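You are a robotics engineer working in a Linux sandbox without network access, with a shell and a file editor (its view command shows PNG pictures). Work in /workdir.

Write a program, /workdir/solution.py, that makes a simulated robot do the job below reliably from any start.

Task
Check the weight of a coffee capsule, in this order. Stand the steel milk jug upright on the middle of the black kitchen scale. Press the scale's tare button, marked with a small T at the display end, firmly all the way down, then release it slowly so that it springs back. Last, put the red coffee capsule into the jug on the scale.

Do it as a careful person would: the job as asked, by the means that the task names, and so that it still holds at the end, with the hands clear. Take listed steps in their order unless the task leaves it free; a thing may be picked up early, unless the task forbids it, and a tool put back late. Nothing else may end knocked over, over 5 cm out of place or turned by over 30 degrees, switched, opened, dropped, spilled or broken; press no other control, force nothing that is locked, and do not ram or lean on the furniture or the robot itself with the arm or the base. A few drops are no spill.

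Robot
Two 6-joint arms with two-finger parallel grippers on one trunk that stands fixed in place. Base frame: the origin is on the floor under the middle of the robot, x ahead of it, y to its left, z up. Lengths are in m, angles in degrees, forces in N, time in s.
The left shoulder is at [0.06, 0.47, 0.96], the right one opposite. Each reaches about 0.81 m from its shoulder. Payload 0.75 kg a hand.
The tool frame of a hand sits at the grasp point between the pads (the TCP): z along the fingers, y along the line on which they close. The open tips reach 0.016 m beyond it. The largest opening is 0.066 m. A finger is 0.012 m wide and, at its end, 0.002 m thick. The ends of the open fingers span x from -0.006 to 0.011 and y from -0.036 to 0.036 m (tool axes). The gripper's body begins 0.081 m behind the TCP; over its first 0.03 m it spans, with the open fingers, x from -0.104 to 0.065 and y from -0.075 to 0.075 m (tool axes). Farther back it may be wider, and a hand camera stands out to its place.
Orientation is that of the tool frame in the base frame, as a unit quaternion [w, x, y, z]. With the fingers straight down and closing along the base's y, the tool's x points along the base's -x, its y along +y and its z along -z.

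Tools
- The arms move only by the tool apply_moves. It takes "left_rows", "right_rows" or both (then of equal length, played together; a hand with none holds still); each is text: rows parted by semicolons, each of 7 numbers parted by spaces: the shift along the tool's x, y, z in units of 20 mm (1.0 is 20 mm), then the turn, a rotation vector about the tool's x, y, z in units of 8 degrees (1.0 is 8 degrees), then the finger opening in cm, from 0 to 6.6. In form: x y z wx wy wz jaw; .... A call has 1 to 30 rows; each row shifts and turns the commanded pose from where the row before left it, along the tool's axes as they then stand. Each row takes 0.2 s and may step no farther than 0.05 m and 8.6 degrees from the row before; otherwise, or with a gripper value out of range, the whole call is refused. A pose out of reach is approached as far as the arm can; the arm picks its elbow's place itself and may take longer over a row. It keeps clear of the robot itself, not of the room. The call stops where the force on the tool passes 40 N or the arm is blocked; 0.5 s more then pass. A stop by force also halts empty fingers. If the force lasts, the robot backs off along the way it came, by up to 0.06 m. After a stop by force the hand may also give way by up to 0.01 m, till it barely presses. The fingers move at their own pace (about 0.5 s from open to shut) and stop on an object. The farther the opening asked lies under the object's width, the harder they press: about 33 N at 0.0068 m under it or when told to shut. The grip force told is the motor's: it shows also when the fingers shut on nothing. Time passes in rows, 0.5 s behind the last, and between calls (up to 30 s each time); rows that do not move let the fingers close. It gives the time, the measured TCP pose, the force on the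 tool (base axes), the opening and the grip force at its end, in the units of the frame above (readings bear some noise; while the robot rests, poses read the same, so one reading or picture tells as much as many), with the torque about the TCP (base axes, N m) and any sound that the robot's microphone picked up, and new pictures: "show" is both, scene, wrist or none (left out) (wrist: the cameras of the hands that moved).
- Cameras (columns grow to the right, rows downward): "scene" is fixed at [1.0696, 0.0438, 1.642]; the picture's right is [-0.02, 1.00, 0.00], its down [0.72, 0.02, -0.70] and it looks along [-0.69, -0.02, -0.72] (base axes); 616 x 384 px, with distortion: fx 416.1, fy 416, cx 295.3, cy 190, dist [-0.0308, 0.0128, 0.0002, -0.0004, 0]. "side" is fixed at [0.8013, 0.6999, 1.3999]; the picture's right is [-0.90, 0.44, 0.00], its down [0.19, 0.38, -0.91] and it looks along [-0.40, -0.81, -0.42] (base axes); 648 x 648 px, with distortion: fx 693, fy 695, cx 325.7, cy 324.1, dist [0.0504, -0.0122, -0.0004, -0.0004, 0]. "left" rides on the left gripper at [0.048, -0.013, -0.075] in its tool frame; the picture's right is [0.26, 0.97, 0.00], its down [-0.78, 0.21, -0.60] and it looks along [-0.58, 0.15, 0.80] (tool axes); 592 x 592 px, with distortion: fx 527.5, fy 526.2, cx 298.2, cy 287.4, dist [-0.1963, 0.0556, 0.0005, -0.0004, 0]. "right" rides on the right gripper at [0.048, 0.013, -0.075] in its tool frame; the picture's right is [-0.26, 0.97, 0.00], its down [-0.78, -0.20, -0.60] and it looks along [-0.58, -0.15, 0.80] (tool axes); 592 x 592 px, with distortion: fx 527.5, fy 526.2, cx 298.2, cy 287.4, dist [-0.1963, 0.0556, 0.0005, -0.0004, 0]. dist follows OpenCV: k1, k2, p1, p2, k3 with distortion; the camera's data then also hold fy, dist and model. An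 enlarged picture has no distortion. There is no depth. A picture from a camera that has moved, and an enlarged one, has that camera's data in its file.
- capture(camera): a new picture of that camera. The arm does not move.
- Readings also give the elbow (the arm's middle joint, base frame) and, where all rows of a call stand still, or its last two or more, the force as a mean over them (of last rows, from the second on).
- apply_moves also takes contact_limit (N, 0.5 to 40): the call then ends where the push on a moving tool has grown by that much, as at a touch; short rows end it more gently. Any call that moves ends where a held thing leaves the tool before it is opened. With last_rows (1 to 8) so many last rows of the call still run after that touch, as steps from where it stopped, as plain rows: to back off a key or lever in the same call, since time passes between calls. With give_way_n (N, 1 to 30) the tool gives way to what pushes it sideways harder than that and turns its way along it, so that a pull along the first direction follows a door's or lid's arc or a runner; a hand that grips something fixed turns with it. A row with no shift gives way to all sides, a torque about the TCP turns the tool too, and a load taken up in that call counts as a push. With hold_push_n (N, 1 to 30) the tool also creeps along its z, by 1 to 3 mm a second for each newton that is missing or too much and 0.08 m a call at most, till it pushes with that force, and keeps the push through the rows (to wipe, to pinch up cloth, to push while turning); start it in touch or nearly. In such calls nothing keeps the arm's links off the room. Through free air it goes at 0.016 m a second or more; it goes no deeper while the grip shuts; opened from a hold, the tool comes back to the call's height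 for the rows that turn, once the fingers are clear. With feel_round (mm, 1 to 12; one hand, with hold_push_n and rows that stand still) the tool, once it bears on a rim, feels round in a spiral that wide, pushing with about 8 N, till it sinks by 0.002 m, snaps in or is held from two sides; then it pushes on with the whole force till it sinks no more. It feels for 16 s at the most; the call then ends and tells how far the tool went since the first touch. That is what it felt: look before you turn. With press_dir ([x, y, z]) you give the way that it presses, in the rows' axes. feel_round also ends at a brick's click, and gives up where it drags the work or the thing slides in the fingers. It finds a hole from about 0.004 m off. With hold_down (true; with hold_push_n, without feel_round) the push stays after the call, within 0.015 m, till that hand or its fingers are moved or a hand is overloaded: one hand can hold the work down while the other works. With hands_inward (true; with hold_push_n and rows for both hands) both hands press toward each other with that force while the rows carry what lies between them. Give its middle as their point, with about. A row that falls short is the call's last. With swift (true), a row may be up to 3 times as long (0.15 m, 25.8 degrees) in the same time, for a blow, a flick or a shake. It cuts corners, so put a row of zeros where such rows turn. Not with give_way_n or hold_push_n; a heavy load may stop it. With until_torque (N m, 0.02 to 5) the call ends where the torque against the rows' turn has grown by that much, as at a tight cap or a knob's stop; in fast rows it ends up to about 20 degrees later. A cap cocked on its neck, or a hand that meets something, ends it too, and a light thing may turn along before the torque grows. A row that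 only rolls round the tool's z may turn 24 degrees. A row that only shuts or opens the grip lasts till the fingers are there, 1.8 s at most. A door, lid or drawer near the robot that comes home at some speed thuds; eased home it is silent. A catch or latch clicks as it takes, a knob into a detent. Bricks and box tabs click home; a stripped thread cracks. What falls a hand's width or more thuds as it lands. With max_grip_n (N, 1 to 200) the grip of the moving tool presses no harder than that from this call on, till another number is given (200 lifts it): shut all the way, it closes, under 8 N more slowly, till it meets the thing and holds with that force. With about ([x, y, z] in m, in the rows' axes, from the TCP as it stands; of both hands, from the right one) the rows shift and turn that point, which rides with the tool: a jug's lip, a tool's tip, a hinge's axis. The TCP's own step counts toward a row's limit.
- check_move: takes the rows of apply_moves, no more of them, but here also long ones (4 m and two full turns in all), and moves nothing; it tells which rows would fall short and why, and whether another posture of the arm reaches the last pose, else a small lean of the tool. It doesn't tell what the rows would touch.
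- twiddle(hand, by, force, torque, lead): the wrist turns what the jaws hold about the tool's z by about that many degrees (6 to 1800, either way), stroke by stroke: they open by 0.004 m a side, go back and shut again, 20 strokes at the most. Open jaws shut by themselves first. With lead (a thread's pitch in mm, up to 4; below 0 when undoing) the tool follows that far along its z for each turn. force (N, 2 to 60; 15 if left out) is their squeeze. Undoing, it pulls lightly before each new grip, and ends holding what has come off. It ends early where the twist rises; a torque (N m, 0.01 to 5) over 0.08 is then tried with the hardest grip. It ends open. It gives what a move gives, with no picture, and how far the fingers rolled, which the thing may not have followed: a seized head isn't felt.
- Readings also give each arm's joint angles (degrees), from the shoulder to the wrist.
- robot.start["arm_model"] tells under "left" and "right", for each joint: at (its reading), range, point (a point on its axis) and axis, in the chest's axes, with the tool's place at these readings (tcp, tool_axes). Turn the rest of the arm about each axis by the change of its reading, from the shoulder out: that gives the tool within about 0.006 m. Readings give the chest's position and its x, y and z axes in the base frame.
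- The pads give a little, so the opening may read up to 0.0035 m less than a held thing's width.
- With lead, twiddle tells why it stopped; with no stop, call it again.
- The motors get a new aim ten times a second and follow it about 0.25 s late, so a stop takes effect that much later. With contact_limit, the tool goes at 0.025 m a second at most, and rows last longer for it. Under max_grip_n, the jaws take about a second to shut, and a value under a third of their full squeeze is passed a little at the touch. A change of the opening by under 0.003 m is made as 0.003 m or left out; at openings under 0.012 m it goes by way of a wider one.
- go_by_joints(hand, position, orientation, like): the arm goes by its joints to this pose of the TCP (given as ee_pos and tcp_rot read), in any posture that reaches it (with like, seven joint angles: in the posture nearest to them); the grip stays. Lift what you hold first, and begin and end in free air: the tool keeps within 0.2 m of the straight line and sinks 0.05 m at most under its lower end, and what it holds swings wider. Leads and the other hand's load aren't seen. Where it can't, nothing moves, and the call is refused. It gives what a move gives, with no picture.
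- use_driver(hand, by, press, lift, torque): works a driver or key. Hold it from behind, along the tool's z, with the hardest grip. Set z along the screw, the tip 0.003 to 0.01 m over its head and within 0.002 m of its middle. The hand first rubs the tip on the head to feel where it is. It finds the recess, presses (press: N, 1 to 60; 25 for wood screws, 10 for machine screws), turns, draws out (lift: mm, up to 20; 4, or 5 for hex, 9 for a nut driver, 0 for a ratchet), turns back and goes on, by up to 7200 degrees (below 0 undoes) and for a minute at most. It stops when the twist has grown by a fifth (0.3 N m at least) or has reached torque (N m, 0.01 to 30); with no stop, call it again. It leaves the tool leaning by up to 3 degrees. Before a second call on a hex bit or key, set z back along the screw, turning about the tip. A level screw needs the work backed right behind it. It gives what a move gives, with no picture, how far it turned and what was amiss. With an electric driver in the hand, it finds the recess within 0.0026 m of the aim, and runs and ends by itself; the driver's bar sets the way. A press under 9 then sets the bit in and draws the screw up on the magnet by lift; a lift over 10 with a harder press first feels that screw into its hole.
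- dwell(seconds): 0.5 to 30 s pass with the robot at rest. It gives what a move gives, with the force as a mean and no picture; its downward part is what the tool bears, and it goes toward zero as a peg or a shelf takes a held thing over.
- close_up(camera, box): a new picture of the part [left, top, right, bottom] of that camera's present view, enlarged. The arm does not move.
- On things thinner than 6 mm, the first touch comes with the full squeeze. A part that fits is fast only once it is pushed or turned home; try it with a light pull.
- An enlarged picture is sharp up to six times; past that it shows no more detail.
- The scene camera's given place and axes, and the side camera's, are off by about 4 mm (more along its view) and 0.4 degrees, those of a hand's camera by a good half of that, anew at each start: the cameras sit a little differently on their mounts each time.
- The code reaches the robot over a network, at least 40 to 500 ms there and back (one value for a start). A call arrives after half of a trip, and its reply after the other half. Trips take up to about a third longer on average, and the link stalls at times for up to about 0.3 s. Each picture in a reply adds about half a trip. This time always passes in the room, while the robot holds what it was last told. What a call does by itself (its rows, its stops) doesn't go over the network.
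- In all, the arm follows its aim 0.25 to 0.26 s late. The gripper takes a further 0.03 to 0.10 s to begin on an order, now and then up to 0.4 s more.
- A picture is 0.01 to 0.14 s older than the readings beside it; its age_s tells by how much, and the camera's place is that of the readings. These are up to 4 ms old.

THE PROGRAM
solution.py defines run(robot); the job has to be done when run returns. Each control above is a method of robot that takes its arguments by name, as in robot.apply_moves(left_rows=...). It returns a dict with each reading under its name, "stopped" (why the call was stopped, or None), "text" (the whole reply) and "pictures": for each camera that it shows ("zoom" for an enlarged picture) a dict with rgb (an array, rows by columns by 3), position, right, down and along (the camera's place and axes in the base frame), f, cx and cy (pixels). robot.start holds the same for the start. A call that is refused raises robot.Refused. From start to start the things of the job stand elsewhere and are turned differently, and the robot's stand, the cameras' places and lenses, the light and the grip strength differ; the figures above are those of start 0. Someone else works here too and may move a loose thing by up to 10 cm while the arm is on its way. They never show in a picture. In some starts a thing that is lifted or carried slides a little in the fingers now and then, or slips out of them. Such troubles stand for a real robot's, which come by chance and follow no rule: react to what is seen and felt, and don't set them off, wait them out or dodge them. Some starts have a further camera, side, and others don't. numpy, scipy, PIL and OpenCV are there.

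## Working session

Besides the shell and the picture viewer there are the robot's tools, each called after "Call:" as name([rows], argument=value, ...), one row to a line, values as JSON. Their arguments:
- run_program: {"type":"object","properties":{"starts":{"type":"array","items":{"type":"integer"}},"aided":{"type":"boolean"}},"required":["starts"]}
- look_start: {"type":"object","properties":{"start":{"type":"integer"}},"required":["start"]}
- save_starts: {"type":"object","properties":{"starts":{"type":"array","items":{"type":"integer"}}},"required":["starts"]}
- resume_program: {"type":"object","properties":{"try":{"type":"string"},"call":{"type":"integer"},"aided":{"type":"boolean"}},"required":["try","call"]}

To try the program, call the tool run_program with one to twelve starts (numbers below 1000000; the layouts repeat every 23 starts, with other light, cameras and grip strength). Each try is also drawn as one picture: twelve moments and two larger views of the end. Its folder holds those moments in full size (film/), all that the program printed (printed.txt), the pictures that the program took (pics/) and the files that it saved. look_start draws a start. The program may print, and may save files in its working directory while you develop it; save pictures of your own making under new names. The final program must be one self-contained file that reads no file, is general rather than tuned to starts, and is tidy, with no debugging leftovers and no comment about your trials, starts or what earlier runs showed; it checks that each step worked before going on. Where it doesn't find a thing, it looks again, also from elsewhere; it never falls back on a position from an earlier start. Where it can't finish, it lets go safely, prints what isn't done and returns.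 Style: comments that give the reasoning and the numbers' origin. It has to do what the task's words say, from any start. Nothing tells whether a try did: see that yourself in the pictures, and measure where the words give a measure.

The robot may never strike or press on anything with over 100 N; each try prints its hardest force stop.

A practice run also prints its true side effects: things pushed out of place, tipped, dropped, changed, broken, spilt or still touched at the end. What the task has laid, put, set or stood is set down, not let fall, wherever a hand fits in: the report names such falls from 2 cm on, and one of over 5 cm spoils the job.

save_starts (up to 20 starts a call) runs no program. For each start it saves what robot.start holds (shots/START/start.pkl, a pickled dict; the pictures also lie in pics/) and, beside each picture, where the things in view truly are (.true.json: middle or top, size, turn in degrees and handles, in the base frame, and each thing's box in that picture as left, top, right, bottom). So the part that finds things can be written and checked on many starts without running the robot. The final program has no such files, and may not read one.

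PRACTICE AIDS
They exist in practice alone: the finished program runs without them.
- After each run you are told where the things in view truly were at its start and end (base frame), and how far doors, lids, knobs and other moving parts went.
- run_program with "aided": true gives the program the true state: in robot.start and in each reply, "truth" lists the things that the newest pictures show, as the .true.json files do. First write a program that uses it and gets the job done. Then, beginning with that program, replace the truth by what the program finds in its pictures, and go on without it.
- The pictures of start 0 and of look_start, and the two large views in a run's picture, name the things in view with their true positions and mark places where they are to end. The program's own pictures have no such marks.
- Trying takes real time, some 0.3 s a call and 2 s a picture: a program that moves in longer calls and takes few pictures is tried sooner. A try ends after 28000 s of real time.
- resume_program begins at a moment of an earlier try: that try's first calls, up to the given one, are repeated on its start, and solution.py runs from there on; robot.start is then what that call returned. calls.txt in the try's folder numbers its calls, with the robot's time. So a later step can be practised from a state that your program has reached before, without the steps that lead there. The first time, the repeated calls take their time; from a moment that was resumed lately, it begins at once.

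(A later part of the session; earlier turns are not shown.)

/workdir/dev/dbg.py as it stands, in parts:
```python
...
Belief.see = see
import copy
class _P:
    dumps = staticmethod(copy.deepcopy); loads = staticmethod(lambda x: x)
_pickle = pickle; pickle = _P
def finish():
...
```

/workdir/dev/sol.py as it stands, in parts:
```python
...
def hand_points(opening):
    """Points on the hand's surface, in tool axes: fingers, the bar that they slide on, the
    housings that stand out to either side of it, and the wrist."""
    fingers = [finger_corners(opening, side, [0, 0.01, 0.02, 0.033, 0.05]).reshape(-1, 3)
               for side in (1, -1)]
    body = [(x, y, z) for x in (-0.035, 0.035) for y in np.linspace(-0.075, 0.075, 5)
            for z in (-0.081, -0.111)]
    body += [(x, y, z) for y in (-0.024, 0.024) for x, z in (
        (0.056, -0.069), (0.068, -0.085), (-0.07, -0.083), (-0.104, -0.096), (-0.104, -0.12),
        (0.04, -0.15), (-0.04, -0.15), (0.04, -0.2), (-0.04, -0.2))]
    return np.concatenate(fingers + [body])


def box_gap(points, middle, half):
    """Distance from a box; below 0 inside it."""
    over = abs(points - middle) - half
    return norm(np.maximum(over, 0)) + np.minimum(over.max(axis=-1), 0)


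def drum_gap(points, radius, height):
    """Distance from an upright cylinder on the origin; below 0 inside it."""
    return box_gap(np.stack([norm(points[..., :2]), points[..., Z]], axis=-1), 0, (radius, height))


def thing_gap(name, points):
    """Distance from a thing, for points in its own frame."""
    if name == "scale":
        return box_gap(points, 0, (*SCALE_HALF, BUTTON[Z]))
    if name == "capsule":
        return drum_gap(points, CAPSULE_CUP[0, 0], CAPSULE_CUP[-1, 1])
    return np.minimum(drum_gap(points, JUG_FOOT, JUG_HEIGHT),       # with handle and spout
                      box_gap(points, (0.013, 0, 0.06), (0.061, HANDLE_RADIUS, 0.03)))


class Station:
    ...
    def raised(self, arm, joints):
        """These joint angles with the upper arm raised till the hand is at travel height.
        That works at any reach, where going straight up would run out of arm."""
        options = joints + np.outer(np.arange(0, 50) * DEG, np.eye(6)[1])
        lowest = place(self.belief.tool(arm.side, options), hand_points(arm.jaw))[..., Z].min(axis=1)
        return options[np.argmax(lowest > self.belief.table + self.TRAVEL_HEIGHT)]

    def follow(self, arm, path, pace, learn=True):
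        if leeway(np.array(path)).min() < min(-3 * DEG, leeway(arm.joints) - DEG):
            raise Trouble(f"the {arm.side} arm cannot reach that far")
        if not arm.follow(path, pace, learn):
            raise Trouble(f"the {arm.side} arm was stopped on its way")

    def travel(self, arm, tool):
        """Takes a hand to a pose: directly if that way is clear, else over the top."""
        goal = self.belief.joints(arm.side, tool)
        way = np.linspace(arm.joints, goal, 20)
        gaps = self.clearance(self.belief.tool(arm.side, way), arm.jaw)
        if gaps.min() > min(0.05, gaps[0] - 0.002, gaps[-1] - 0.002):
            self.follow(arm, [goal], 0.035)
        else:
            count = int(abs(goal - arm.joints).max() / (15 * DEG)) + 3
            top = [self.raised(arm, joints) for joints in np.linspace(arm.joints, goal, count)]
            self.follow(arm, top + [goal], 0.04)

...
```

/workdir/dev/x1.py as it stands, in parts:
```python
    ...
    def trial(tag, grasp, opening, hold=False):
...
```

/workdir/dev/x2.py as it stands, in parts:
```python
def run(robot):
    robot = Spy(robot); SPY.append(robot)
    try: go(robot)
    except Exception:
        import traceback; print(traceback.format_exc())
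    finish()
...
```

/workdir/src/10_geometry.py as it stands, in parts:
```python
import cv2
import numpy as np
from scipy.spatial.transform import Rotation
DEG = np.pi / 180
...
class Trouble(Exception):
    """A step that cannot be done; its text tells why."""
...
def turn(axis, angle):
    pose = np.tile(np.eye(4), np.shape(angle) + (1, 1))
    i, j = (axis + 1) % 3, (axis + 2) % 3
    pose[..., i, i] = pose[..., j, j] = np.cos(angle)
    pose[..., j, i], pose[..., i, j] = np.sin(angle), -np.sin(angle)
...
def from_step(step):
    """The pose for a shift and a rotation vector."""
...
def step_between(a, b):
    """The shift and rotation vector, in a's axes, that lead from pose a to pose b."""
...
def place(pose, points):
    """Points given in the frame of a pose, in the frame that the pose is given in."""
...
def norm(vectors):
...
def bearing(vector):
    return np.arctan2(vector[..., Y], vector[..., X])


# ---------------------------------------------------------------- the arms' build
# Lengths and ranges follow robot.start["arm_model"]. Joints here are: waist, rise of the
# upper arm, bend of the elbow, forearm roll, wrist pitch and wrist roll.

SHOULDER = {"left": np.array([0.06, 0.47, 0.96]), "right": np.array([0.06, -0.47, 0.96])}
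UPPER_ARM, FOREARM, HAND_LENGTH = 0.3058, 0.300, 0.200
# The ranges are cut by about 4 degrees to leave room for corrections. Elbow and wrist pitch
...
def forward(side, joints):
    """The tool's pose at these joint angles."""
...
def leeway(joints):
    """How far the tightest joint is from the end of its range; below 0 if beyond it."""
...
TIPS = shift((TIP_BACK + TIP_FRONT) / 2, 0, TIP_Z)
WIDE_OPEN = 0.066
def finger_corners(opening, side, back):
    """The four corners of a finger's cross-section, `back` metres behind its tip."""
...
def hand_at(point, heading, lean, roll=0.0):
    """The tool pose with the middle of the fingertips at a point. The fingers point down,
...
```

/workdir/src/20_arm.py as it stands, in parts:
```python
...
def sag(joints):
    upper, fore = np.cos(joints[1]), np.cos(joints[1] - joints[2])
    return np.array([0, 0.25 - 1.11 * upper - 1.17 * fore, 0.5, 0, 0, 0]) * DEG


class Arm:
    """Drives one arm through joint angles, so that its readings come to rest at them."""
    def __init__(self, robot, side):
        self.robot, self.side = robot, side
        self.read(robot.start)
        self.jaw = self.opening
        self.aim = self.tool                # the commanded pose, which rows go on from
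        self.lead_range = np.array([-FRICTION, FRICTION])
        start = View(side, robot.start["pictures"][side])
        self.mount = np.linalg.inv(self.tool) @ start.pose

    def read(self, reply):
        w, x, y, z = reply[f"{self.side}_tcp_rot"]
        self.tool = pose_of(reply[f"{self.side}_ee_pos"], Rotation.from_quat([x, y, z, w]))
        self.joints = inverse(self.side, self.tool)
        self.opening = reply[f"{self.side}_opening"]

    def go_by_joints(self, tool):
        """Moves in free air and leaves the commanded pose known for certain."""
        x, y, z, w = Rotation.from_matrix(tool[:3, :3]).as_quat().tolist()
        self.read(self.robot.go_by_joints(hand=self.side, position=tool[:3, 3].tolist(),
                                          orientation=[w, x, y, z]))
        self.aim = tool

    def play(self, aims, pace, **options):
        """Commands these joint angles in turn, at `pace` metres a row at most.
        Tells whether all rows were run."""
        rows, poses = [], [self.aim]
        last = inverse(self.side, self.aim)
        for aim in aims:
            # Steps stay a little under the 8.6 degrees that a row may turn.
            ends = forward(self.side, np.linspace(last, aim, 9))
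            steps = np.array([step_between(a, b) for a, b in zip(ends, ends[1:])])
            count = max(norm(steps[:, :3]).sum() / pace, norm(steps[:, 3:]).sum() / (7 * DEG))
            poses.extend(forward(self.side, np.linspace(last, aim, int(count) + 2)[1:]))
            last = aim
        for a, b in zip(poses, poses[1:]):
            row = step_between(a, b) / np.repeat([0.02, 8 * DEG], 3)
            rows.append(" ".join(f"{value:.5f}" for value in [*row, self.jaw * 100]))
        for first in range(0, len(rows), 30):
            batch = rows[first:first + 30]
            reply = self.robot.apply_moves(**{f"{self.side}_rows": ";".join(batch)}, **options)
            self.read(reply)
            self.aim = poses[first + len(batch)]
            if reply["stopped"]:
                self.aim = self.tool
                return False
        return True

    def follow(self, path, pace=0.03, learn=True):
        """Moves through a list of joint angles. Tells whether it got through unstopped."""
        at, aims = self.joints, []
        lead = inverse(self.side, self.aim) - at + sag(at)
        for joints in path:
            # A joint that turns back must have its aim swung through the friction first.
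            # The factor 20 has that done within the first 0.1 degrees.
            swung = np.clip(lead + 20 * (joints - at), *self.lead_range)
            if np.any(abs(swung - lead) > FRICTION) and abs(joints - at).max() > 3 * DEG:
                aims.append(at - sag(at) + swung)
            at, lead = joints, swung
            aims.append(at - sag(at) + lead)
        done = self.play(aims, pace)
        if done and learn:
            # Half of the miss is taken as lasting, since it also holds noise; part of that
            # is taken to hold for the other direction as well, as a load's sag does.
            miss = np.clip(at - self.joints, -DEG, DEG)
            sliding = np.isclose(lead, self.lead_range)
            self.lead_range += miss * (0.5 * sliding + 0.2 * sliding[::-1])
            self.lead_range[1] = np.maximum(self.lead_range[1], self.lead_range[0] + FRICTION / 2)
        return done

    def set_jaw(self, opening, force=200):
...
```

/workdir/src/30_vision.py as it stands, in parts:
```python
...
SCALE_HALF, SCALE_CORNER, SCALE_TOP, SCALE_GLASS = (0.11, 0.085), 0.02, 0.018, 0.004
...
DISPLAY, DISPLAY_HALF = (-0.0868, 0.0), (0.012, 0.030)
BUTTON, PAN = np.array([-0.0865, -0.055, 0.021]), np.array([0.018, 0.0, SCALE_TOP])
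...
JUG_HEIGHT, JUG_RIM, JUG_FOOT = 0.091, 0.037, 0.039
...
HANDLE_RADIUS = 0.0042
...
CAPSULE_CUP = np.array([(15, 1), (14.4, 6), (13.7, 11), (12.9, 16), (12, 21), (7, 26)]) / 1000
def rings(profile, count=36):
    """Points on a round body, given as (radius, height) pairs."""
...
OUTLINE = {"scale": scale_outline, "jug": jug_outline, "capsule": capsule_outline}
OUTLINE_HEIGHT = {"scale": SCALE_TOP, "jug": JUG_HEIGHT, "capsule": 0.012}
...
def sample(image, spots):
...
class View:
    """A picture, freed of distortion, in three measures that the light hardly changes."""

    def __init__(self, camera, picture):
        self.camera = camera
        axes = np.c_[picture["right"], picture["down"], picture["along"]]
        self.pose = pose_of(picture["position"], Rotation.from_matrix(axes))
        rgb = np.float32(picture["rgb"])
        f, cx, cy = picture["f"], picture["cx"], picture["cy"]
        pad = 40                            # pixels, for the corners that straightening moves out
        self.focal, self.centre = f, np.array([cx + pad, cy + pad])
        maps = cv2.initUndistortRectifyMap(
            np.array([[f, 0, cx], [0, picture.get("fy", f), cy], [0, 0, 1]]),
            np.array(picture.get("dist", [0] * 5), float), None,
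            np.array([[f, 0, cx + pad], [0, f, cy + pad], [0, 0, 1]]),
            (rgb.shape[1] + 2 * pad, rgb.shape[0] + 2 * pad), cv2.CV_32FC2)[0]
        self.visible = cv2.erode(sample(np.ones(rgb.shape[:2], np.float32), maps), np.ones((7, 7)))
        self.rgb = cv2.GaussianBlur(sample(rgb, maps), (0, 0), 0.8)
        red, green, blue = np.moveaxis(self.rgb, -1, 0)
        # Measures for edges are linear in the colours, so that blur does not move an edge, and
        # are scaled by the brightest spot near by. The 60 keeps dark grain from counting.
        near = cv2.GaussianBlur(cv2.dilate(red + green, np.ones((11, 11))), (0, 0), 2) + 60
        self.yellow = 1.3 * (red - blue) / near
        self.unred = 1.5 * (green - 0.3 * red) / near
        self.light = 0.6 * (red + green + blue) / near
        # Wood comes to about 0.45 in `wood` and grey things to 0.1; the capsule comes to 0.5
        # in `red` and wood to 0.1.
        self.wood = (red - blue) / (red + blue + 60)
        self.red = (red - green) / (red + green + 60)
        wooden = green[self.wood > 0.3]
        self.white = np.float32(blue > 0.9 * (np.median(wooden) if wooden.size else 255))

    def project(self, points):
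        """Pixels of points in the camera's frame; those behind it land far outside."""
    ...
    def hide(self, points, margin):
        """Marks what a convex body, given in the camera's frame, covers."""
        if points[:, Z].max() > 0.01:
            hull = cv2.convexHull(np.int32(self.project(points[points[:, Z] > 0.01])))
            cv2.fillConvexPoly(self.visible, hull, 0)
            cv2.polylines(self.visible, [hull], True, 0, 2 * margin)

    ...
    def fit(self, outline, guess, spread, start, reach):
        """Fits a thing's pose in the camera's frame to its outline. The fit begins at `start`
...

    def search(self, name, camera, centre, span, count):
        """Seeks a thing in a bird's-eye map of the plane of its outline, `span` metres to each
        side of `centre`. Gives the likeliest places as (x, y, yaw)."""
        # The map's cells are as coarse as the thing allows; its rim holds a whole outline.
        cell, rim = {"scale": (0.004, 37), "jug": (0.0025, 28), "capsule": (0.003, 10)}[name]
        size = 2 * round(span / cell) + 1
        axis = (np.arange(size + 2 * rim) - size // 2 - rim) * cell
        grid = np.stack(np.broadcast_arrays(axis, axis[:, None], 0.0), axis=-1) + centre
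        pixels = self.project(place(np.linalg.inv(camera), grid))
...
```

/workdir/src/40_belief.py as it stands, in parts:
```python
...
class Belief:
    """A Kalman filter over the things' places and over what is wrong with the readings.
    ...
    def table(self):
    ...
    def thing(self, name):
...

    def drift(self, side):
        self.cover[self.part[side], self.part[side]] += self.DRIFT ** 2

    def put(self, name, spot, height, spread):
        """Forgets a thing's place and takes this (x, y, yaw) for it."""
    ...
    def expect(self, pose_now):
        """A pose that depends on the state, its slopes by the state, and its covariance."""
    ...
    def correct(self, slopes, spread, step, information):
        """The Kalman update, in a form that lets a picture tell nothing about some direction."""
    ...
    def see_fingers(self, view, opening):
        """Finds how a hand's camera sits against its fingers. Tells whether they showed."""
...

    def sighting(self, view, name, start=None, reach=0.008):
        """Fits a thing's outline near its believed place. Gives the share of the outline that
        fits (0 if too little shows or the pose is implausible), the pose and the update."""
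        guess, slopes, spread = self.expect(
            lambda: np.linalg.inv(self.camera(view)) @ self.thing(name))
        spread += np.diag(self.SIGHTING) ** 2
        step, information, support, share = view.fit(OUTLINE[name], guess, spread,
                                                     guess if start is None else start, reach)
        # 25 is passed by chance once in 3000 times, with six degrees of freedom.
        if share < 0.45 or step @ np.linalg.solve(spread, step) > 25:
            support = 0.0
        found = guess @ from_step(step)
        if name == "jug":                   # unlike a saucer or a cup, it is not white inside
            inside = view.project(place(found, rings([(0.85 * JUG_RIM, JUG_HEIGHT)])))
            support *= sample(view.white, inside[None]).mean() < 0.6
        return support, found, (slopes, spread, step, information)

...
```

View /workdir/dev/m0.png

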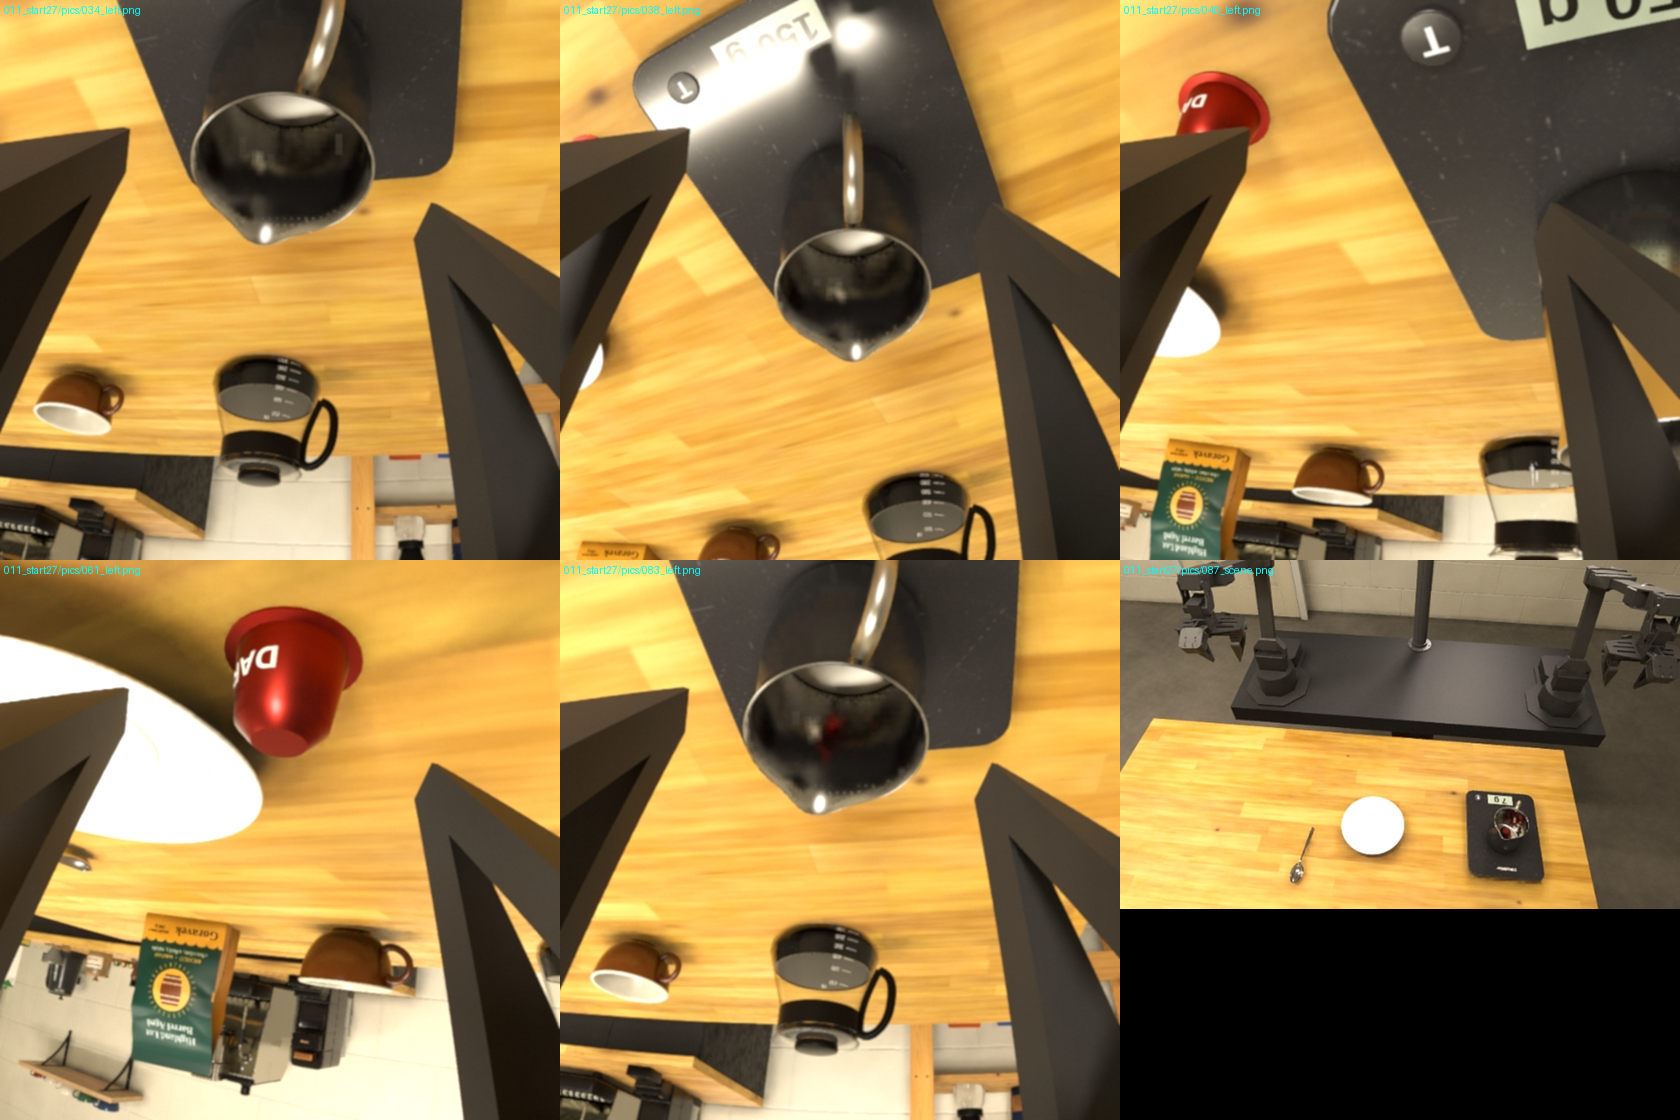

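```bash
cd /workdir; cp -r src dev/src_old1; python3 - <<'E'
import re
def sub(path, old, new, count=1):
    s=open(path).read(); assert old in s, (path, old); open(path,'w').write(s.replace(old,new,count))

# ---- geometry
sub('src/10_geometry.py','import cv2\n','import copy\n\nimport cv2\n')
sub('src/10_geometry.py','''    return np.arctan2(vector[..., Y], vector[..., X])
''','''    return np.arctan2(vector[..., Y], vector[..., X])


def combinations(*degrees):
    """Every combination of these lists of angles, as one flat array in radians for each."""
    return [angles.ravel() * DEG for angles in np.meshgrid(*degrees)]
''')
sub('src/10_geometry.py','''UPPER_ARM, FOREARM, HAND_LENGTH''','''WAIST, RISE, BEND = 0, 1, 2
UPPER_ARM, FOREARM, HAND_LENGTH''')

# ---- arm
s=open('src/20_arm.py').read()
s=s.replace('np.cos(joints[1]), np.cos(joints[1] - joints[2])','np.cos(joints[RISE]), np.cos(joints[RISE] - joints[BEND])')
s=s.replace('''        self.read(robot.start)
        self.jaw''','''        self.heard = ""                     # the sounds of its moves, since last cleared
        self.read(robot.start)
        self.jaw''')
s=s.replace('''        self.opening = reply[f"{self.side}_opening"]
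''','''        self.posture = [float(angle) for angle in reply[f"{self.side}_joint angles"]]
        self.opening = reply[f"{self.side}_opening"]
        self.heard += str(reply.get("heard") or "")
''')
s=s.replace('''        self.read(self.robot.go_by_joints(hand=self.side, position=tool[:3, 3].tolist(),
                                          orientation=[w, x, y, z]))
        self.aim = tool
''','''        try:
            reply = self.robot.go_by_joints(hand=self.side, position=tool[:3, 3].tolist(),
                                            orientation=[w, x, y, z], like=self.posture)
        except self.robot.Refused:
            return
        self.read(reply)
        self.aim = self.tool if reply["stopped"] else tool
''')
s=s.replace('''        Tells whether all rows were run."""''','''        Gives the reason if the arm was stopped."""''')
s=s.replace('''                self.aim = self.tool
                return False
        return True
''','''                # A stop leaves the commanded pose unsure by a centimetre. A small move by the
                # joints, 2 degrees up, sets it anew and clears whatever was touched.
                self.aim = self.tool
                self.go_by_joints(forward(self.side, self.joints + 2 * DEG * np.eye(6)[RISE]))
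                return reply["stopped"]
        return None
''')
s=s.replace('''Tells whether it got through unstopped."""''','''Gives the reason if the arm was stopped."""''')
s=s.replace('''        done = self.play(aims, pace)
        if done and learn:''','''        stopped = self.play(aims, pace)
        if learn and not stopped:''')
s=s.replace('        return done\n','        return stopped\n')
open('src/20_arm.py','w').write(s)

# ---- vision
s=open('src/30_vision.py').read()
i=s.index('    def search(self')
s=s[:i]+'''    def search(self, name, camera, centre, span):
        """Seeks a thing in a bird's-eye map of the plane of its outline, `span` metres to each
        side of `centre`. Gives the map's points, their scores and the best yaw at each."""
        # The map's cells are as coarse as the thing allows; its rim holds a whole outline.
        cell, rim = {"scale": (0.004, 37), "jug": (0.0025, 28), "capsule": (0.003, 10)}[name]
        size, inner = 2 * round(span / cell) + 1, np.s_[rim:-rim, rim:-rim]
        axis = (np.arange(size + 2 * rim) - size // 2 - rim) * cell
        grid = np.stack(np.broadcast_arrays(axis, axis[:, None], 0.0), axis=-1) + centre
        pixels = self.project(place(np.linalg.inv(camera), grid))
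        seen = cv2.erode(sample(self.visible, pixels), np.ones((5, 5)))
        if name == "capsule":
            redness = np.clip(sample(self.red, pixels) / 0.15 - 1.3, 0, 1) * seen
            return grid[inner], cv2.GaussianBlur(redness, (0, 0), 4)[inner], np.zeros((size, size))

        def slope(image):
            # Slopes are capped, so that a long faint edge outweighs a short strong one.
            both = np.array(np.gradient(cv2.GaussianBlur(sample(image, pixels), (0, 0), 1.1)))
            return both[::-1] * seen / np.maximum(np.hypot(*both), 0.04)

        to_wood, to_dark = slope(self.wood), -slope(self.light)
        yaws = np.arange(0, 360, 5 if name == "scale" else 10) * DEG
        scores = np.zeros((len(yaws), size, size), np.float32)
        for cue, points, _, outward in OUTLINE[name](np.array([0, 0, 1.0])):
            cells = np.int32(np.round(place(turn(Z, yaws), points[::2]) / cell)) + rim
            outs = place(turn(Z, yaws), (outward / norm(outward)[:, None])[::2]).tolist()
            for score, spots, directions in zip(scores, cells, outs):
                for (column, row, _), (x, y, _) in zip(spots, directions):
                    wood, dark = (x * field[X, row:row + size, column:column + size]
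                                  + y * field[Y, row:row + size, column:column + size]
                                  for field in (to_wood, to_dark))
                    score += (np.maximum(wood, 0.6 * abs(dark)) if cue == "rim"
                              else dark if cue == "to dark" else wood)
        best = scores.max(axis=0)
        if name == "jug":                   # unlike a saucer or a cup, it is not white inside
            best *= cv2.blur(sample(self.white, pixels), (21, 21))[inner] < 0.6
        return grid[inner], best, yaws[scores.argmax(axis=0)]

    def shows_wood(self, points):
        """Whether the sight lines through these points, in the camera's frame, end on wood."""
        return sample(self.visible * (self.wood > 0.28), self.project(points)) > 0.5

    def red_in_jug(self, jug):
        """The share of the mouth of a jug at this pose that shows the capsule or its images."""
        mouth = rings([(radius, JUG_HEIGHT) for radius in np.linspace(0.002, 0.032, 16)], 60)
        return (sample(self.red, self.project(place(jug, mouth))[None]) > 0.25).mean()

    def read_display(self, scale):
        """What a scale at this pose shows: "zero", "weight", or None if it can't be read."""
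        cell = 0.0003
        right, up = np.meshgrid(np.arange(-0.027, 0.027, cell), np.arange(0.0105, -0.0105, -cell))
        pixels = self.project(place(scale, np.stack(np.broadcast_arrays(
            DISPLAY[X] + up, DISPLAY[Y] - right, SCALE_TOP), axis=-1)))
        if sample(self.visible, pixels).min() < 0.5:
            return None
        # Closing over 4 mm takes the strokes out and leaves the ground with its glare.
        face = sample(self.rgb[..., 1], pixels)
        ground = cv2.morphologyEx(face, cv2.MORPH_CLOSE, np.ones((15, 15)))
        depth = 1 - face / (ground + 1)
        ink = np.uint8(depth > max(0.5 * np.percentile(depth, 98), 0.1))
        boxes = sorted((left, top, width, height) for left, top, width, height, _
                       in cv2.connectedComponentsWithStats(ink)[2][1:] if height * cell > 0.007)
        # The text is a number and "g", set in the middle: else glare has wiped out a part.
        if len(boxes) < 2 or abs(right[0, (boxes[0][0] + boxes[-1][0] + boxes[-1][2]) // 2]) > 0.003:
            return None
        left, top, width, height = boxes[0]
        hollow = not ink[top + height // 3:top + 2 * height // 3, left + width // 2].any()
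        return "zero" if len(boxes) == 2 and hollow else "weight"
'''
s=s.replace('''        """Marks what a convex body, given in the camera's frame, covers."""
        if points[:, Z].max() > 0.01:
''','''        """Marks what a convex body, given in the camera's frame, covers."""
        self.visible = self.visible.copy()  # copies of this view keep their own mask
        if points[:, Z].max() > 0.01:
''')
open('src/30_vision.py','w').write(s)

# ---- belief
s=open('src/40_belief.py').read()
i=s.index('    def sighting(self')
s=s[:i]+'''    def sighting(self, view, name, start=None, reach=0.008, least_share=0.45):
        """Fits a thing's outline near its believed place. Gives the share of the outline that
        fits (0 if too little shows or the pose is implausible), the pose and the update."""
        guess, slopes, spread = self.expect(lambda: self.in_view(view, name))
        spread += np.diag(self.SIGHTING) ** 2
        step, information, support, share = view.fit(OUTLINE[name], guess, spread,
                                                     guess if start is None else start, reach)
        # 25 is passed by chance once in 3000 times, with six degrees of freedom.
        if share < least_share or step @ np.linalg.solve(spread, step) > 25:
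            support = 0.0
        found = guess @ from_step(step)
        if name == "jug":                   # unlike a saucer or a cup, it is not white inside
            inside = view.project(place(found, rings([(0.85 * JUG_RIM, JUG_HEIGHT)])))
            support *= sample(view.white, inside[None]).mean() < 0.6
        return support, found, (slopes, spread, step, information)

    def candidates(self, view, name, centre, span, count):
        """The likeliest places of a thing within `span` of `centre`, on the table or on the
        scale, each as (x, y, yaw) and the height that it stands at."""
        camera, layers = self.camera(view), []
        for height in 0.0, SCALE_TOP:
            plane = np.r_[centre[:2], self.table + height + OUTLINE_HEIGHT[name]]
            eye = camera[:3, 3] - plane
            if eye[Z] < np.sin(25 * DEG) * norm(eye):
                return []                   # seen this flat, any round thing might pass for it
            grid, scores, yaws = view.search(name, camera, plane, span)
            on_scale = np.zeros(scores.shape, bool)
            if name != "scale" and "scale" in self.stands_on:
                local = place(np.linalg.inv(self.thing("scale")), grid)
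                on_scale = np.all(abs(local[..., :2]) < SCALE_HALF, axis=-1)
            layers.append((scores * (on_scale == (height > 0)), yaws))
            if not on_scale.any():
                break
        scores, yaws = np.swapaxes(layers, 0, 1)
        places = []
        while len(places) < count and scores.max() > 0:
            level, row, column = np.unravel_index(scores.argmax(), scores.shape)
            places.append((np.r_[grid[row, column, :2], yaws[level, row, column]], level * SCALE_TOP))
            scores[:, norm(grid - grid[row, column]) < 0.03] = 0
        return places

    def see(self, view, name, centre, span):
        """Seeks a thing within `span` of the point `centre` and takes in what the picture
        tells. Gives "there", "moved", or None if it is not found.
        True outlines fit by 0.6 to 0.95, chance ones by under 0.45."""
        known, kept = name in self.stands_on, 0.0
        if known:
            kept, _, same = self.sighting(view, name, least_share=0.25)
        before, trials = (self.state.copy(), self.cover.copy(), dict(self.stands_on)), []
        for spot, height in self.candidates(view, name, centre, span, 3) if kept < 0.75 else []:
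            self.put(name, spot, height, self.LOST)
            trials.append((*self.sighting(view, name), spot, height))
            if trials[-1][0] > 0.75:
                break
        self.state, self.cover, self.stands_on = before
        support, found, update, spot, height = max(trials, key=lambda trial: trial[0],
                                                   default=[0.0] * 5)
        if known and support > kept:
            # The thing may only seem out of place because the camera is not where it is read.
            again, _, better = self.sighting(view, name, found, 0.002)
            if again > kept:
                kept, same = again, better
        if kept > max(support - 0.1, 0.55):
            self.correct(*same)
            return "there"
        if support < 0.5:
            return None
        self.put(name, spot, height, self.LOST)
        self.correct(*update)
        return "moved"
'''
s=s.replace('''    def drift(self, side):''','''    def in_view(self, view, name):
        """A thing's pose in a camera's frame."""
        return np.linalg.inv(self.camera(view)) @ self.thing(name)

    def drift(self, side):''')
open('src/40_belief.py','w').write(s)
E
cat > src/50_station.py <<'E'


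# ---------------------------------------------------------------- keeping clear

def hand_points(opening):
    """Points on the hand's surface, in tool axes: fingers, the bar that they slide on, the
    housings that stand out to either side of it, and the wrist."""
    fingers = [finger_corners(opening, side, [0, 0.01, 0.02, 0.033, 0.05]).reshape(-1, 3)
               for side in (1, -1)]
    body = [(x, y, z) for x in (-0.035, 0.035) for y in np.linspace(-0.075, 0.075, 5)
            for z in (-0.081, -0.111)]
    body += [(x, y, z) for y in (-0.024, 0.024) for x, z in (
        (0.056, -0.069), (0.068, -0.085), (-0.07, -0.083), (-0.104, -0.096), (-0.104, -0.12),
        (0.04, -0.15), (-0.04, -0.15), (0.04, -0.2), (-0.04, -0.2))]
    return np.concatenate(fingers + [body])


def box_gap(points, middle, half):
    """Distance from a box; below 0 inside it."""
    over = abs(points - middle) - half
    return norm(np.maximum(over, 0)) + np.minimum(over.max(axis=-1), 0)


def drum_gap(points, radius, height):
    """Distance from an upright cylinder on the origin; below 0 inside it."""
    return box_gap(np.stack([norm(points[..., :2]), points[..., Z]], axis=-1), 0, (radius, height))


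def thing_gap(name, points):
    """Distance from a thing, for points in its own frame."""
    if name == "scale":
        return box_gap(points, 0, (*SCALE_HALF, BUTTON[Z]))
    if name == "capsule":
        return drum_gap(points, CAPSULE_CUP[0, 0], CAPSULE_CUP[-1, 1])
    return np.minimum(drum_gap(points, JUG_FOOT, JUG_HEIGHT),       # with handle and spout
                      box_gap(points, (0.013, 0, 0.06), (0.061, HANDLE_RADIUS, 0.03)))


class FreeMap:
    """Where the worktop has been seen to be bare. All else counts as low clutter."""

    CLUTTER_HEIGHT = 0.022                  # a saucer's
    CELL, CORNER, SIZE = 0.003, np.array([0.1, -0.75]), (270, 500)      # all that the arms reach

    def __init__(self):
        self.bare = np.zeros(self.SIZE, bool)
        self.room = np.zeros(self.SIZE)

    def add(self, view, camera, table):
        """A cell is bare if the sight lines through the space over it all end on wood."""
        cells = np.moveaxis(np.indices(self.SIZE), 0, -1) * self.CELL + self.CORNER
        self.bare |= np.all([
            view.shows_wood(place(np.linalg.inv(camera), np.insert(cells, Z, height, axis=-1)))
            for height in table + np.linspace(0, self.CLUTTER_HEIGHT, 3)], axis=0)
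        self.room = self.CELL * cv2.distanceTransform(np.uint8(self.bare), cv2.DIST_L2, 5)

    def gap(self, points, table):
        cells = np.clip(np.round((points[..., :2] - self.CORNER) / self.CELL), 0,
                        np.subtract(self.SIZE, 1)).astype(int)
        return np.maximum(self.room[cells[..., X], cells[..., Y]],
                          points[..., Z] - table - self.CLUTTER_HEIGHT)


# ---------------------------------------------------------------- moving among the things

class Mover:
    """Moves the hands to true poses, as the belief has them."""

    # Hands travel this high over the table: 3 cm over the jug on the scale.
    TRAVEL_HEIGHT = SCALE_TOP + JUG_HEIGHT + 0.03

    def __init__(self, robot):
        self.robot, self.belief, self.free = robot, Belief(), FreeMap()
        self.arms = {side: Arm(robot, side) for side in SHOULDER}
        self.busy = None                    # the arm that is out of its parking place

    def where(self, arm):
        return self.belief.tool(arm.side, arm.joints)

    def gap(self, points, ignore=()):
        """How far these points are from clutter and from the things known."""
        gaps = [self.free.gap(points, self.belief.table)]
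        gaps += [thing_gap(name, place(np.linalg.inv(self.belief.thing(name)), points))
                 for name in self.belief.stands_on if name not in ignore]
        return np.min(gaps, axis=0)

    def clearance(self, tools, opening, ignore=()):
        return self.gap(place(tools, hand_points(opening)), ignore).min(axis=-1)

    def height(self, tools, opening):
        """How high the lowest point of a hand is over the table."""
        return place(tools, hand_points(opening))[..., Z].min(axis=-1) - self.belief.table

    # Up and down is done by the shoulder alone. That works at any reach, where going straight
    # up would run out of arm, and the other joints' friction keeps them where they are.

    def lifted(self, arm, tools, height):
        joints = self.belief.joints(arm.side, tools)
        joints[..., RISE] += height / norm((tools @ TIPS)[..., :2, 3] - SHOULDER[arm.side][:2])
        return self.belief.tool(arm.side, joints)

    def raised(self, arm, joints):
        """These joint angles with the upper arm raised till the hand is at travel height."""
        options = joints + np.outer(np.arange(0, 50) * DEG, np.eye(6)[RISE])
        heights = self.height(self.belief.tool(arm.side, options), arm.jaw)
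        return options[np.argmax(heights > self.TRAVEL_HEIGHT)]

    def follow(self, arm, path, pace, learn=True):
        path = np.array(path)
        if leeway(path).min() < min(-3 * DEG, leeway(arm.joints) - DEG):
            raise Trouble(f"the {arm.side} arm cannot reach that far")
        if self.busy is not arm:
            self.park()
            self.busy = arm
        for _ in range(3):
            stopped = arm.follow(path, pace, learn)
            if not stopped:
                return
            # With the elbow nearly straight, the joints' friction alone can read as 40 N.
            if "force" not in stopped or arm.joints[BEND] > 40 * DEG:
                break
            path = path[norm(path - arm.joints).argmin():]
        raise Trouble(f"the {arm.side} arm {stopped}")

    def swing(self, arm, tool, pace=0.012, learn=True):
        """A short move with each joint turning evenly. Nothing is to be learnt about friction
        from a move that ends against something."""
        self.follow(arm, [self.belief.joints(arm.side, tool)], pace, learn)

    def travel(self, arm, tool):
        """Takes a hand to a pose: directly if that way is clear, else over the top."""
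        goal = self.belief.joints(arm.side, tool)
        way = self.belief.tool(arm.side, np.linspace(arm.joints, goal, 20))
        gaps = np.minimum(self.clearance(way, arm.jaw), self.height(way, arm.jaw))
        if gaps.min() > min(0.05, gaps[0] - 0.002, gaps[-1] - 0.002):
            self.follow(arm, [goal], 0.035)
        else:
            count = int(abs(goal - arm.joints).max() / (15 * DEG)) + 3
            top = [self.raised(arm, joints) for joints in np.linspace(arm.joints, goal, count)]
            self.follow(arm, top + [goal], 0.04)

    def straight(self, arm, tool):
        """Moves the fingertips on a straight line, at 12 mm a row."""
        start, end = self.where(arm) @ TIPS, tool @ TIPS
        step = step_between(start, end)
        count = int(max(norm(step[:3]) / 0.012, norm(step[3:]) / (5 * DEG))) + 1
        poses = np.array([start @ from_step(step * (k + 1) / count) for k in range(count)])
        self.follow(arm, self.belief.joints(arm.side, poses @ np.linalg.inv(TIPS)), 0.04)

    def settle(self, arm, tool):
        """Goes straight to a pose and corrects what friction leaves, to 2 mm if it can."""
        for _ in range(4):
            self.straight(arm, tool)
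            miss = norm((tool @ TIPS - self.where(arm) @ TIPS)[:3, 3])
            if miss < 0.002:
                return
        if miss > 0.007:
            raise Trouble(f"something holds the {arm.side} hand back")

    def parking(self, arm):
        """Ahead of its shoulder and high, where a hand is out of the way and out of sight."""
        return hand_at(SHOULDER[arm.side] + (0.24, 0, 0.19), 0, 0)

    def park(self):
        if self.busy:
            self.travel(self.busy, self.parking(self.busy))
            self.busy = None
E
cat > src/55_looker.py <<'E'


# ---------------------------------------------------------------- looking for the things

class Looker(Mover):
    """Keeps the belief up to date with the fixed cameras and the hands' cameras."""

    # From this far a thing's outline fits between the open fingers in a hand's picture.
    VIEW_DISTANCE = {"scale": 0.33, "jug": 0.21, "capsule": 0.18}
    WORKTOP, WORKTOP_SPAN = np.array([0.5, 0.0]), 0.5       # a square round all that the arms reach

    def __init__(self, robot):
        super().__init__(robot)
        self.fixed_views = {camera: View(camera, robot.start["pictures"][camera])
                            for camera in ("scene", "side") if camera in robot.start["pictures"]}
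        self.fingers_seen = set()
        self.refuted = []                   # (name, x, y) where a close look showed nothing

    def hand_view(self, arm):
        """A picture from a hand's camera, with its fingers blanked out."""
        view = View(arm.side, self.robot.capture(camera=arm.side)["pictures"][arm.side])
        view.mount, view.tool = arm.mount, view.pose @ np.linalg.inv(arm.mount)
        if arm.side not in self.fingers_seen and self.belief.see_fingers(view, arm.opening):
            self.fingers_seen.add(arm.side)
        tool = np.linalg.inv(view.mount @ from_step(self.belief[f"{arm.side} camera"]))
        for side in 1, -1:
            corners = finger_corners(arm.opening, side, np.linspace(0, 0.06, 7)).reshape(-1, 3)
            view.hide(place(tool, corners), 5 if arm.side in self.fingers_seen else 20)
        self.belief.drift(arm.side)
        return view

    def fixed_view(self, camera):
        return View(camera, self.robot.capture(camera=camera)["pictures"][camera])

    def close_up(self, camera, point, span):
        """An enlarged picture of `span` metres round a point, with the busy hand blanked out.
        None if the camera does not cover that point."""
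        whole = self.fixed_views[camera]
        to_camera = np.linalg.inv(self.belief.camera(whole))
        seen = place(to_camera, point[None])[0]
        pixel, radius = whole.project(seen) - View.PAD, whole.focal * span / norm(seen)
        size = np.array(whole.visible.shape[::-1]) - 2 * View.PAD
        if np.any(pixel < 0) or np.any(pixel > size):
            return None
        box = np.clip([pixel - radius, pixel + radius], 0, size).astype(int).ravel().tolist()
        view = View(camera, self.robot.close_up(camera=camera, box=box)["pictures"]["zoom"])
        if self.busy:
            hand = hand_points(self.busy.opening)
            for part in hand[:, Z] > -0.04, hand[:, Z] < -0.03:     # the fingers and the body
                view.hide(place(to_camera @ self.where(self.busy), hand[part]), 8)
        return view

    def middle(self, name):
        return self.belief.thing(name)[:3, 3] + (0, 0, OUTLINE_HEIGHT[name])

    def past_jug(self, view):
        """The view without what the jug covers; its steel shows other things where they are not."""
        view = copy.copy(view)
        if "jug" in self.belief.stands_on:
            body = rings([(JUG_FOOT + 0.004, 0), (JUG_FOOT + 0.004, JUG_HEIGHT)])
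            view.hide(place(self.belief.in_view(view, "jug"), body), 3)
        return view

    def see(self, view, name, centre, span=0.15):
        """By default as far round as someone may have moved a thing, and half as much again."""
        if view is None:
            return None
        return self.belief.see(view if name == "jug" else self.past_jug(view), name, centre, span)

    def map_clutter(self, view):
        self.free.add(self.past_jug(view), self.belief.camera(view), self.belief.table)

    def viewpoints(self, arm, point, distance):
        """Hand poses from which the camera sees a point between and ahead of the fingertips,
        the steepest view first."""
        heading, lean = combinations(np.arange(-60, 61, 15), np.arange(-15, 46, 5))
        tools = hand_at((0, 0, 0), bearing(point - SHOULDER[arm.side]) + heading, lean)
        cameras = tools @ arm.mount
        sight = cameras[:, :3, :3] @ np.array([0, -0.18, 1]) / np.hypot(0.18, 1)
        tools[:, :3, 3] += point - distance * sight - cameras[:, :3, 3]
        joints = self.belief.joints(arm.side, tools)
        good = (leeway(joints) > 3 * DEG) & (self.clearance(tools, WIDE_OPEN) > 0.025)
        order = np.argsort(abs(lean) + 0.3 * abs(heading)
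                           + np.maximum(40 * DEG - joints[:, BEND], 0))
        return tools[order[good[order]]]

    def look_from(self, arm, tool):
        self.travel(arm, tool)
        if arm.jaw < WIDE_OPEN:
            arm.set_jaw(WIDE_OPEN)
        return self.hand_view(arm)

    def find(self, name):
        """Seeks a thing all over the worktop: with the fixed cameras, then with the hands'."""
        self.park()
        for camera in self.fixed_views:
            view = self.past_jug(self.fixed_view(camera))
            for spot, height in self.belief.candidates(view, name, self.WORKTOP, self.WORKTOP_SPAN, 6):
                point = np.r_[spot[:2], self.belief.table + height + OUTLINE_HEIGHT[name]]
                if any(name == other and norm(point[:2] - at) < 0.03 for other, at in self.refuted):
                    continue
                span = self.VIEW_DISTANCE[name] / 2
                if self.see(self.close_up(camera, point, span), name, point, 0.05):
                    return
        # Each view from 0.35 m covers about 0.3 m of the worktop.
        for arm in self.arms.values():
            for x, y in (0.4, 0.4), (0.62, 0.4), (0.58, 0.15), (0.38, 0.15), (0.45, 0.0):
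                point = np.array([x, y * np.sign(SHOULDER[arm.side][Y]), self.belief.table])
                for tool in self.viewpoints(arm, point, 0.38)[:1]:
                    if self.see(self.look_from(arm, tool), name, point, 0.25):
                        return
        raise Trouble(f"the {name} is nowhere to be seen")

    def inspect(self, arm, name):
        """Looks at a thing from close by, till it is seen where it was believed to be.
        If it does not show, looks from farther off. Gives the last view."""
        farther = False
        for _ in range(6):
            point = self.middle(name)
            tools = self.viewpoints(arm, point, self.VIEW_DISTANCE[name] + 0.12 * farther)
            if len(tools) == 0:
                break
            view = self.look_from(arm, tools[0])
            seen = self.see(view, name, point)
            if seen == "there" and not farther:
                self.map_clutter(view)
                return view
            if seen is None and farther:
                self.refuted.append((name, point[:2]))
                break
            farther = seen is None
        del self.belief.stands_on[name]
        raise Trouble(f"the {name} is not where it was thought to be")

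    def check_unmoved(self, name):
        """A check by the scene camera, for when the hand's own has no view. It is good to some
        millimetres only, so it changes the belief only if the thing is 15 mm away or more."""
        before, point = copy.deepcopy(self.belief), self.middle(name)
        self.see(self.close_up("scene", point, 0.2), name, point)
        if norm(self.middle(name) - point) > 0.015:
            raise Trouble(f"the {name} has been moved")
        self.belief = before

    def confirm(self, arm, name):
        """The last look before a touch, from where the hand has lined up."""
        seen = self.see(self.hand_view(arm), name, self.middle(name))
        if seen == "moved":
            raise Trouble(f"the {name} has been moved")
        if seen is None:
            self.check_unmoved(name)

    def read_display(self, arm):
        """Reads the scale's display; from other sides as well, if glare hides it."""
        point = place(self.belief.thing("scale"), np.array([[*DISPLAY, SCALE_TOP]]))[0]
        tools = self.viewpoints(arm, point, 0.22)
        for tool in tools[::len(tools) // 3 + 1]:
            view = self.look_from(arm, tool)
            self.see(view, "scale", self.middle("scale"))
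            reading = view.read_display(self.belief.in_view(view, "scale"))
            if reading:
                return reading
        return None
E
python3 - <<'E'
s=open('/workdir/src/30_vision.py').read()
s=s.replace('''        pad = 40                            # pixels, for the corners that straightening moves out
''','''        pad = self.PAD
''').replace('''    def __init__(self, camera, picture):
        self.camera = camera''','''    PAD = 40                                # pixels, for the corners that straightening moves out

    def __init__(self, camera, picture):
        self.camera = camera''')
open('/workdir/src/30_vision.py','w').write(s)
E
python3 - <<'E'
import pickle
d=pickle.load(open('/workdir/runs/011_start27/log.pkl','rb'))
for n,kw,r in d['log']:
    if 'heard' in r: print(n, repr(r['heard']), r['stopped'])
print([k for k in d['log'][5][2]]); print(d['log'][5][2]['left_joint angles'])
E
```

```text
apply_moves 'click' None
['stopped', 'text', 'clock', 'left_ee_pos', 'left_tcp_rot', 'left_ft_force', 'left_wrist_torque', 'left_opening', 'left_gripper_force', 'left_joint angles', 'left_elbow', 'right_ee_pos', 'right_tcp_rot', 'right_ft_force', 'right_wrist_torque', 'right_opening', 'right_gripper_force', 'right_joint angles', 'right_elbow', "left joints allow a turn about the tool's z of", 'chest position', 'chest axes', 'truth', 'pictures']
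[51.7, 28.2, 0.0, 40.6, 1.3, 104.2, 3.0]
```

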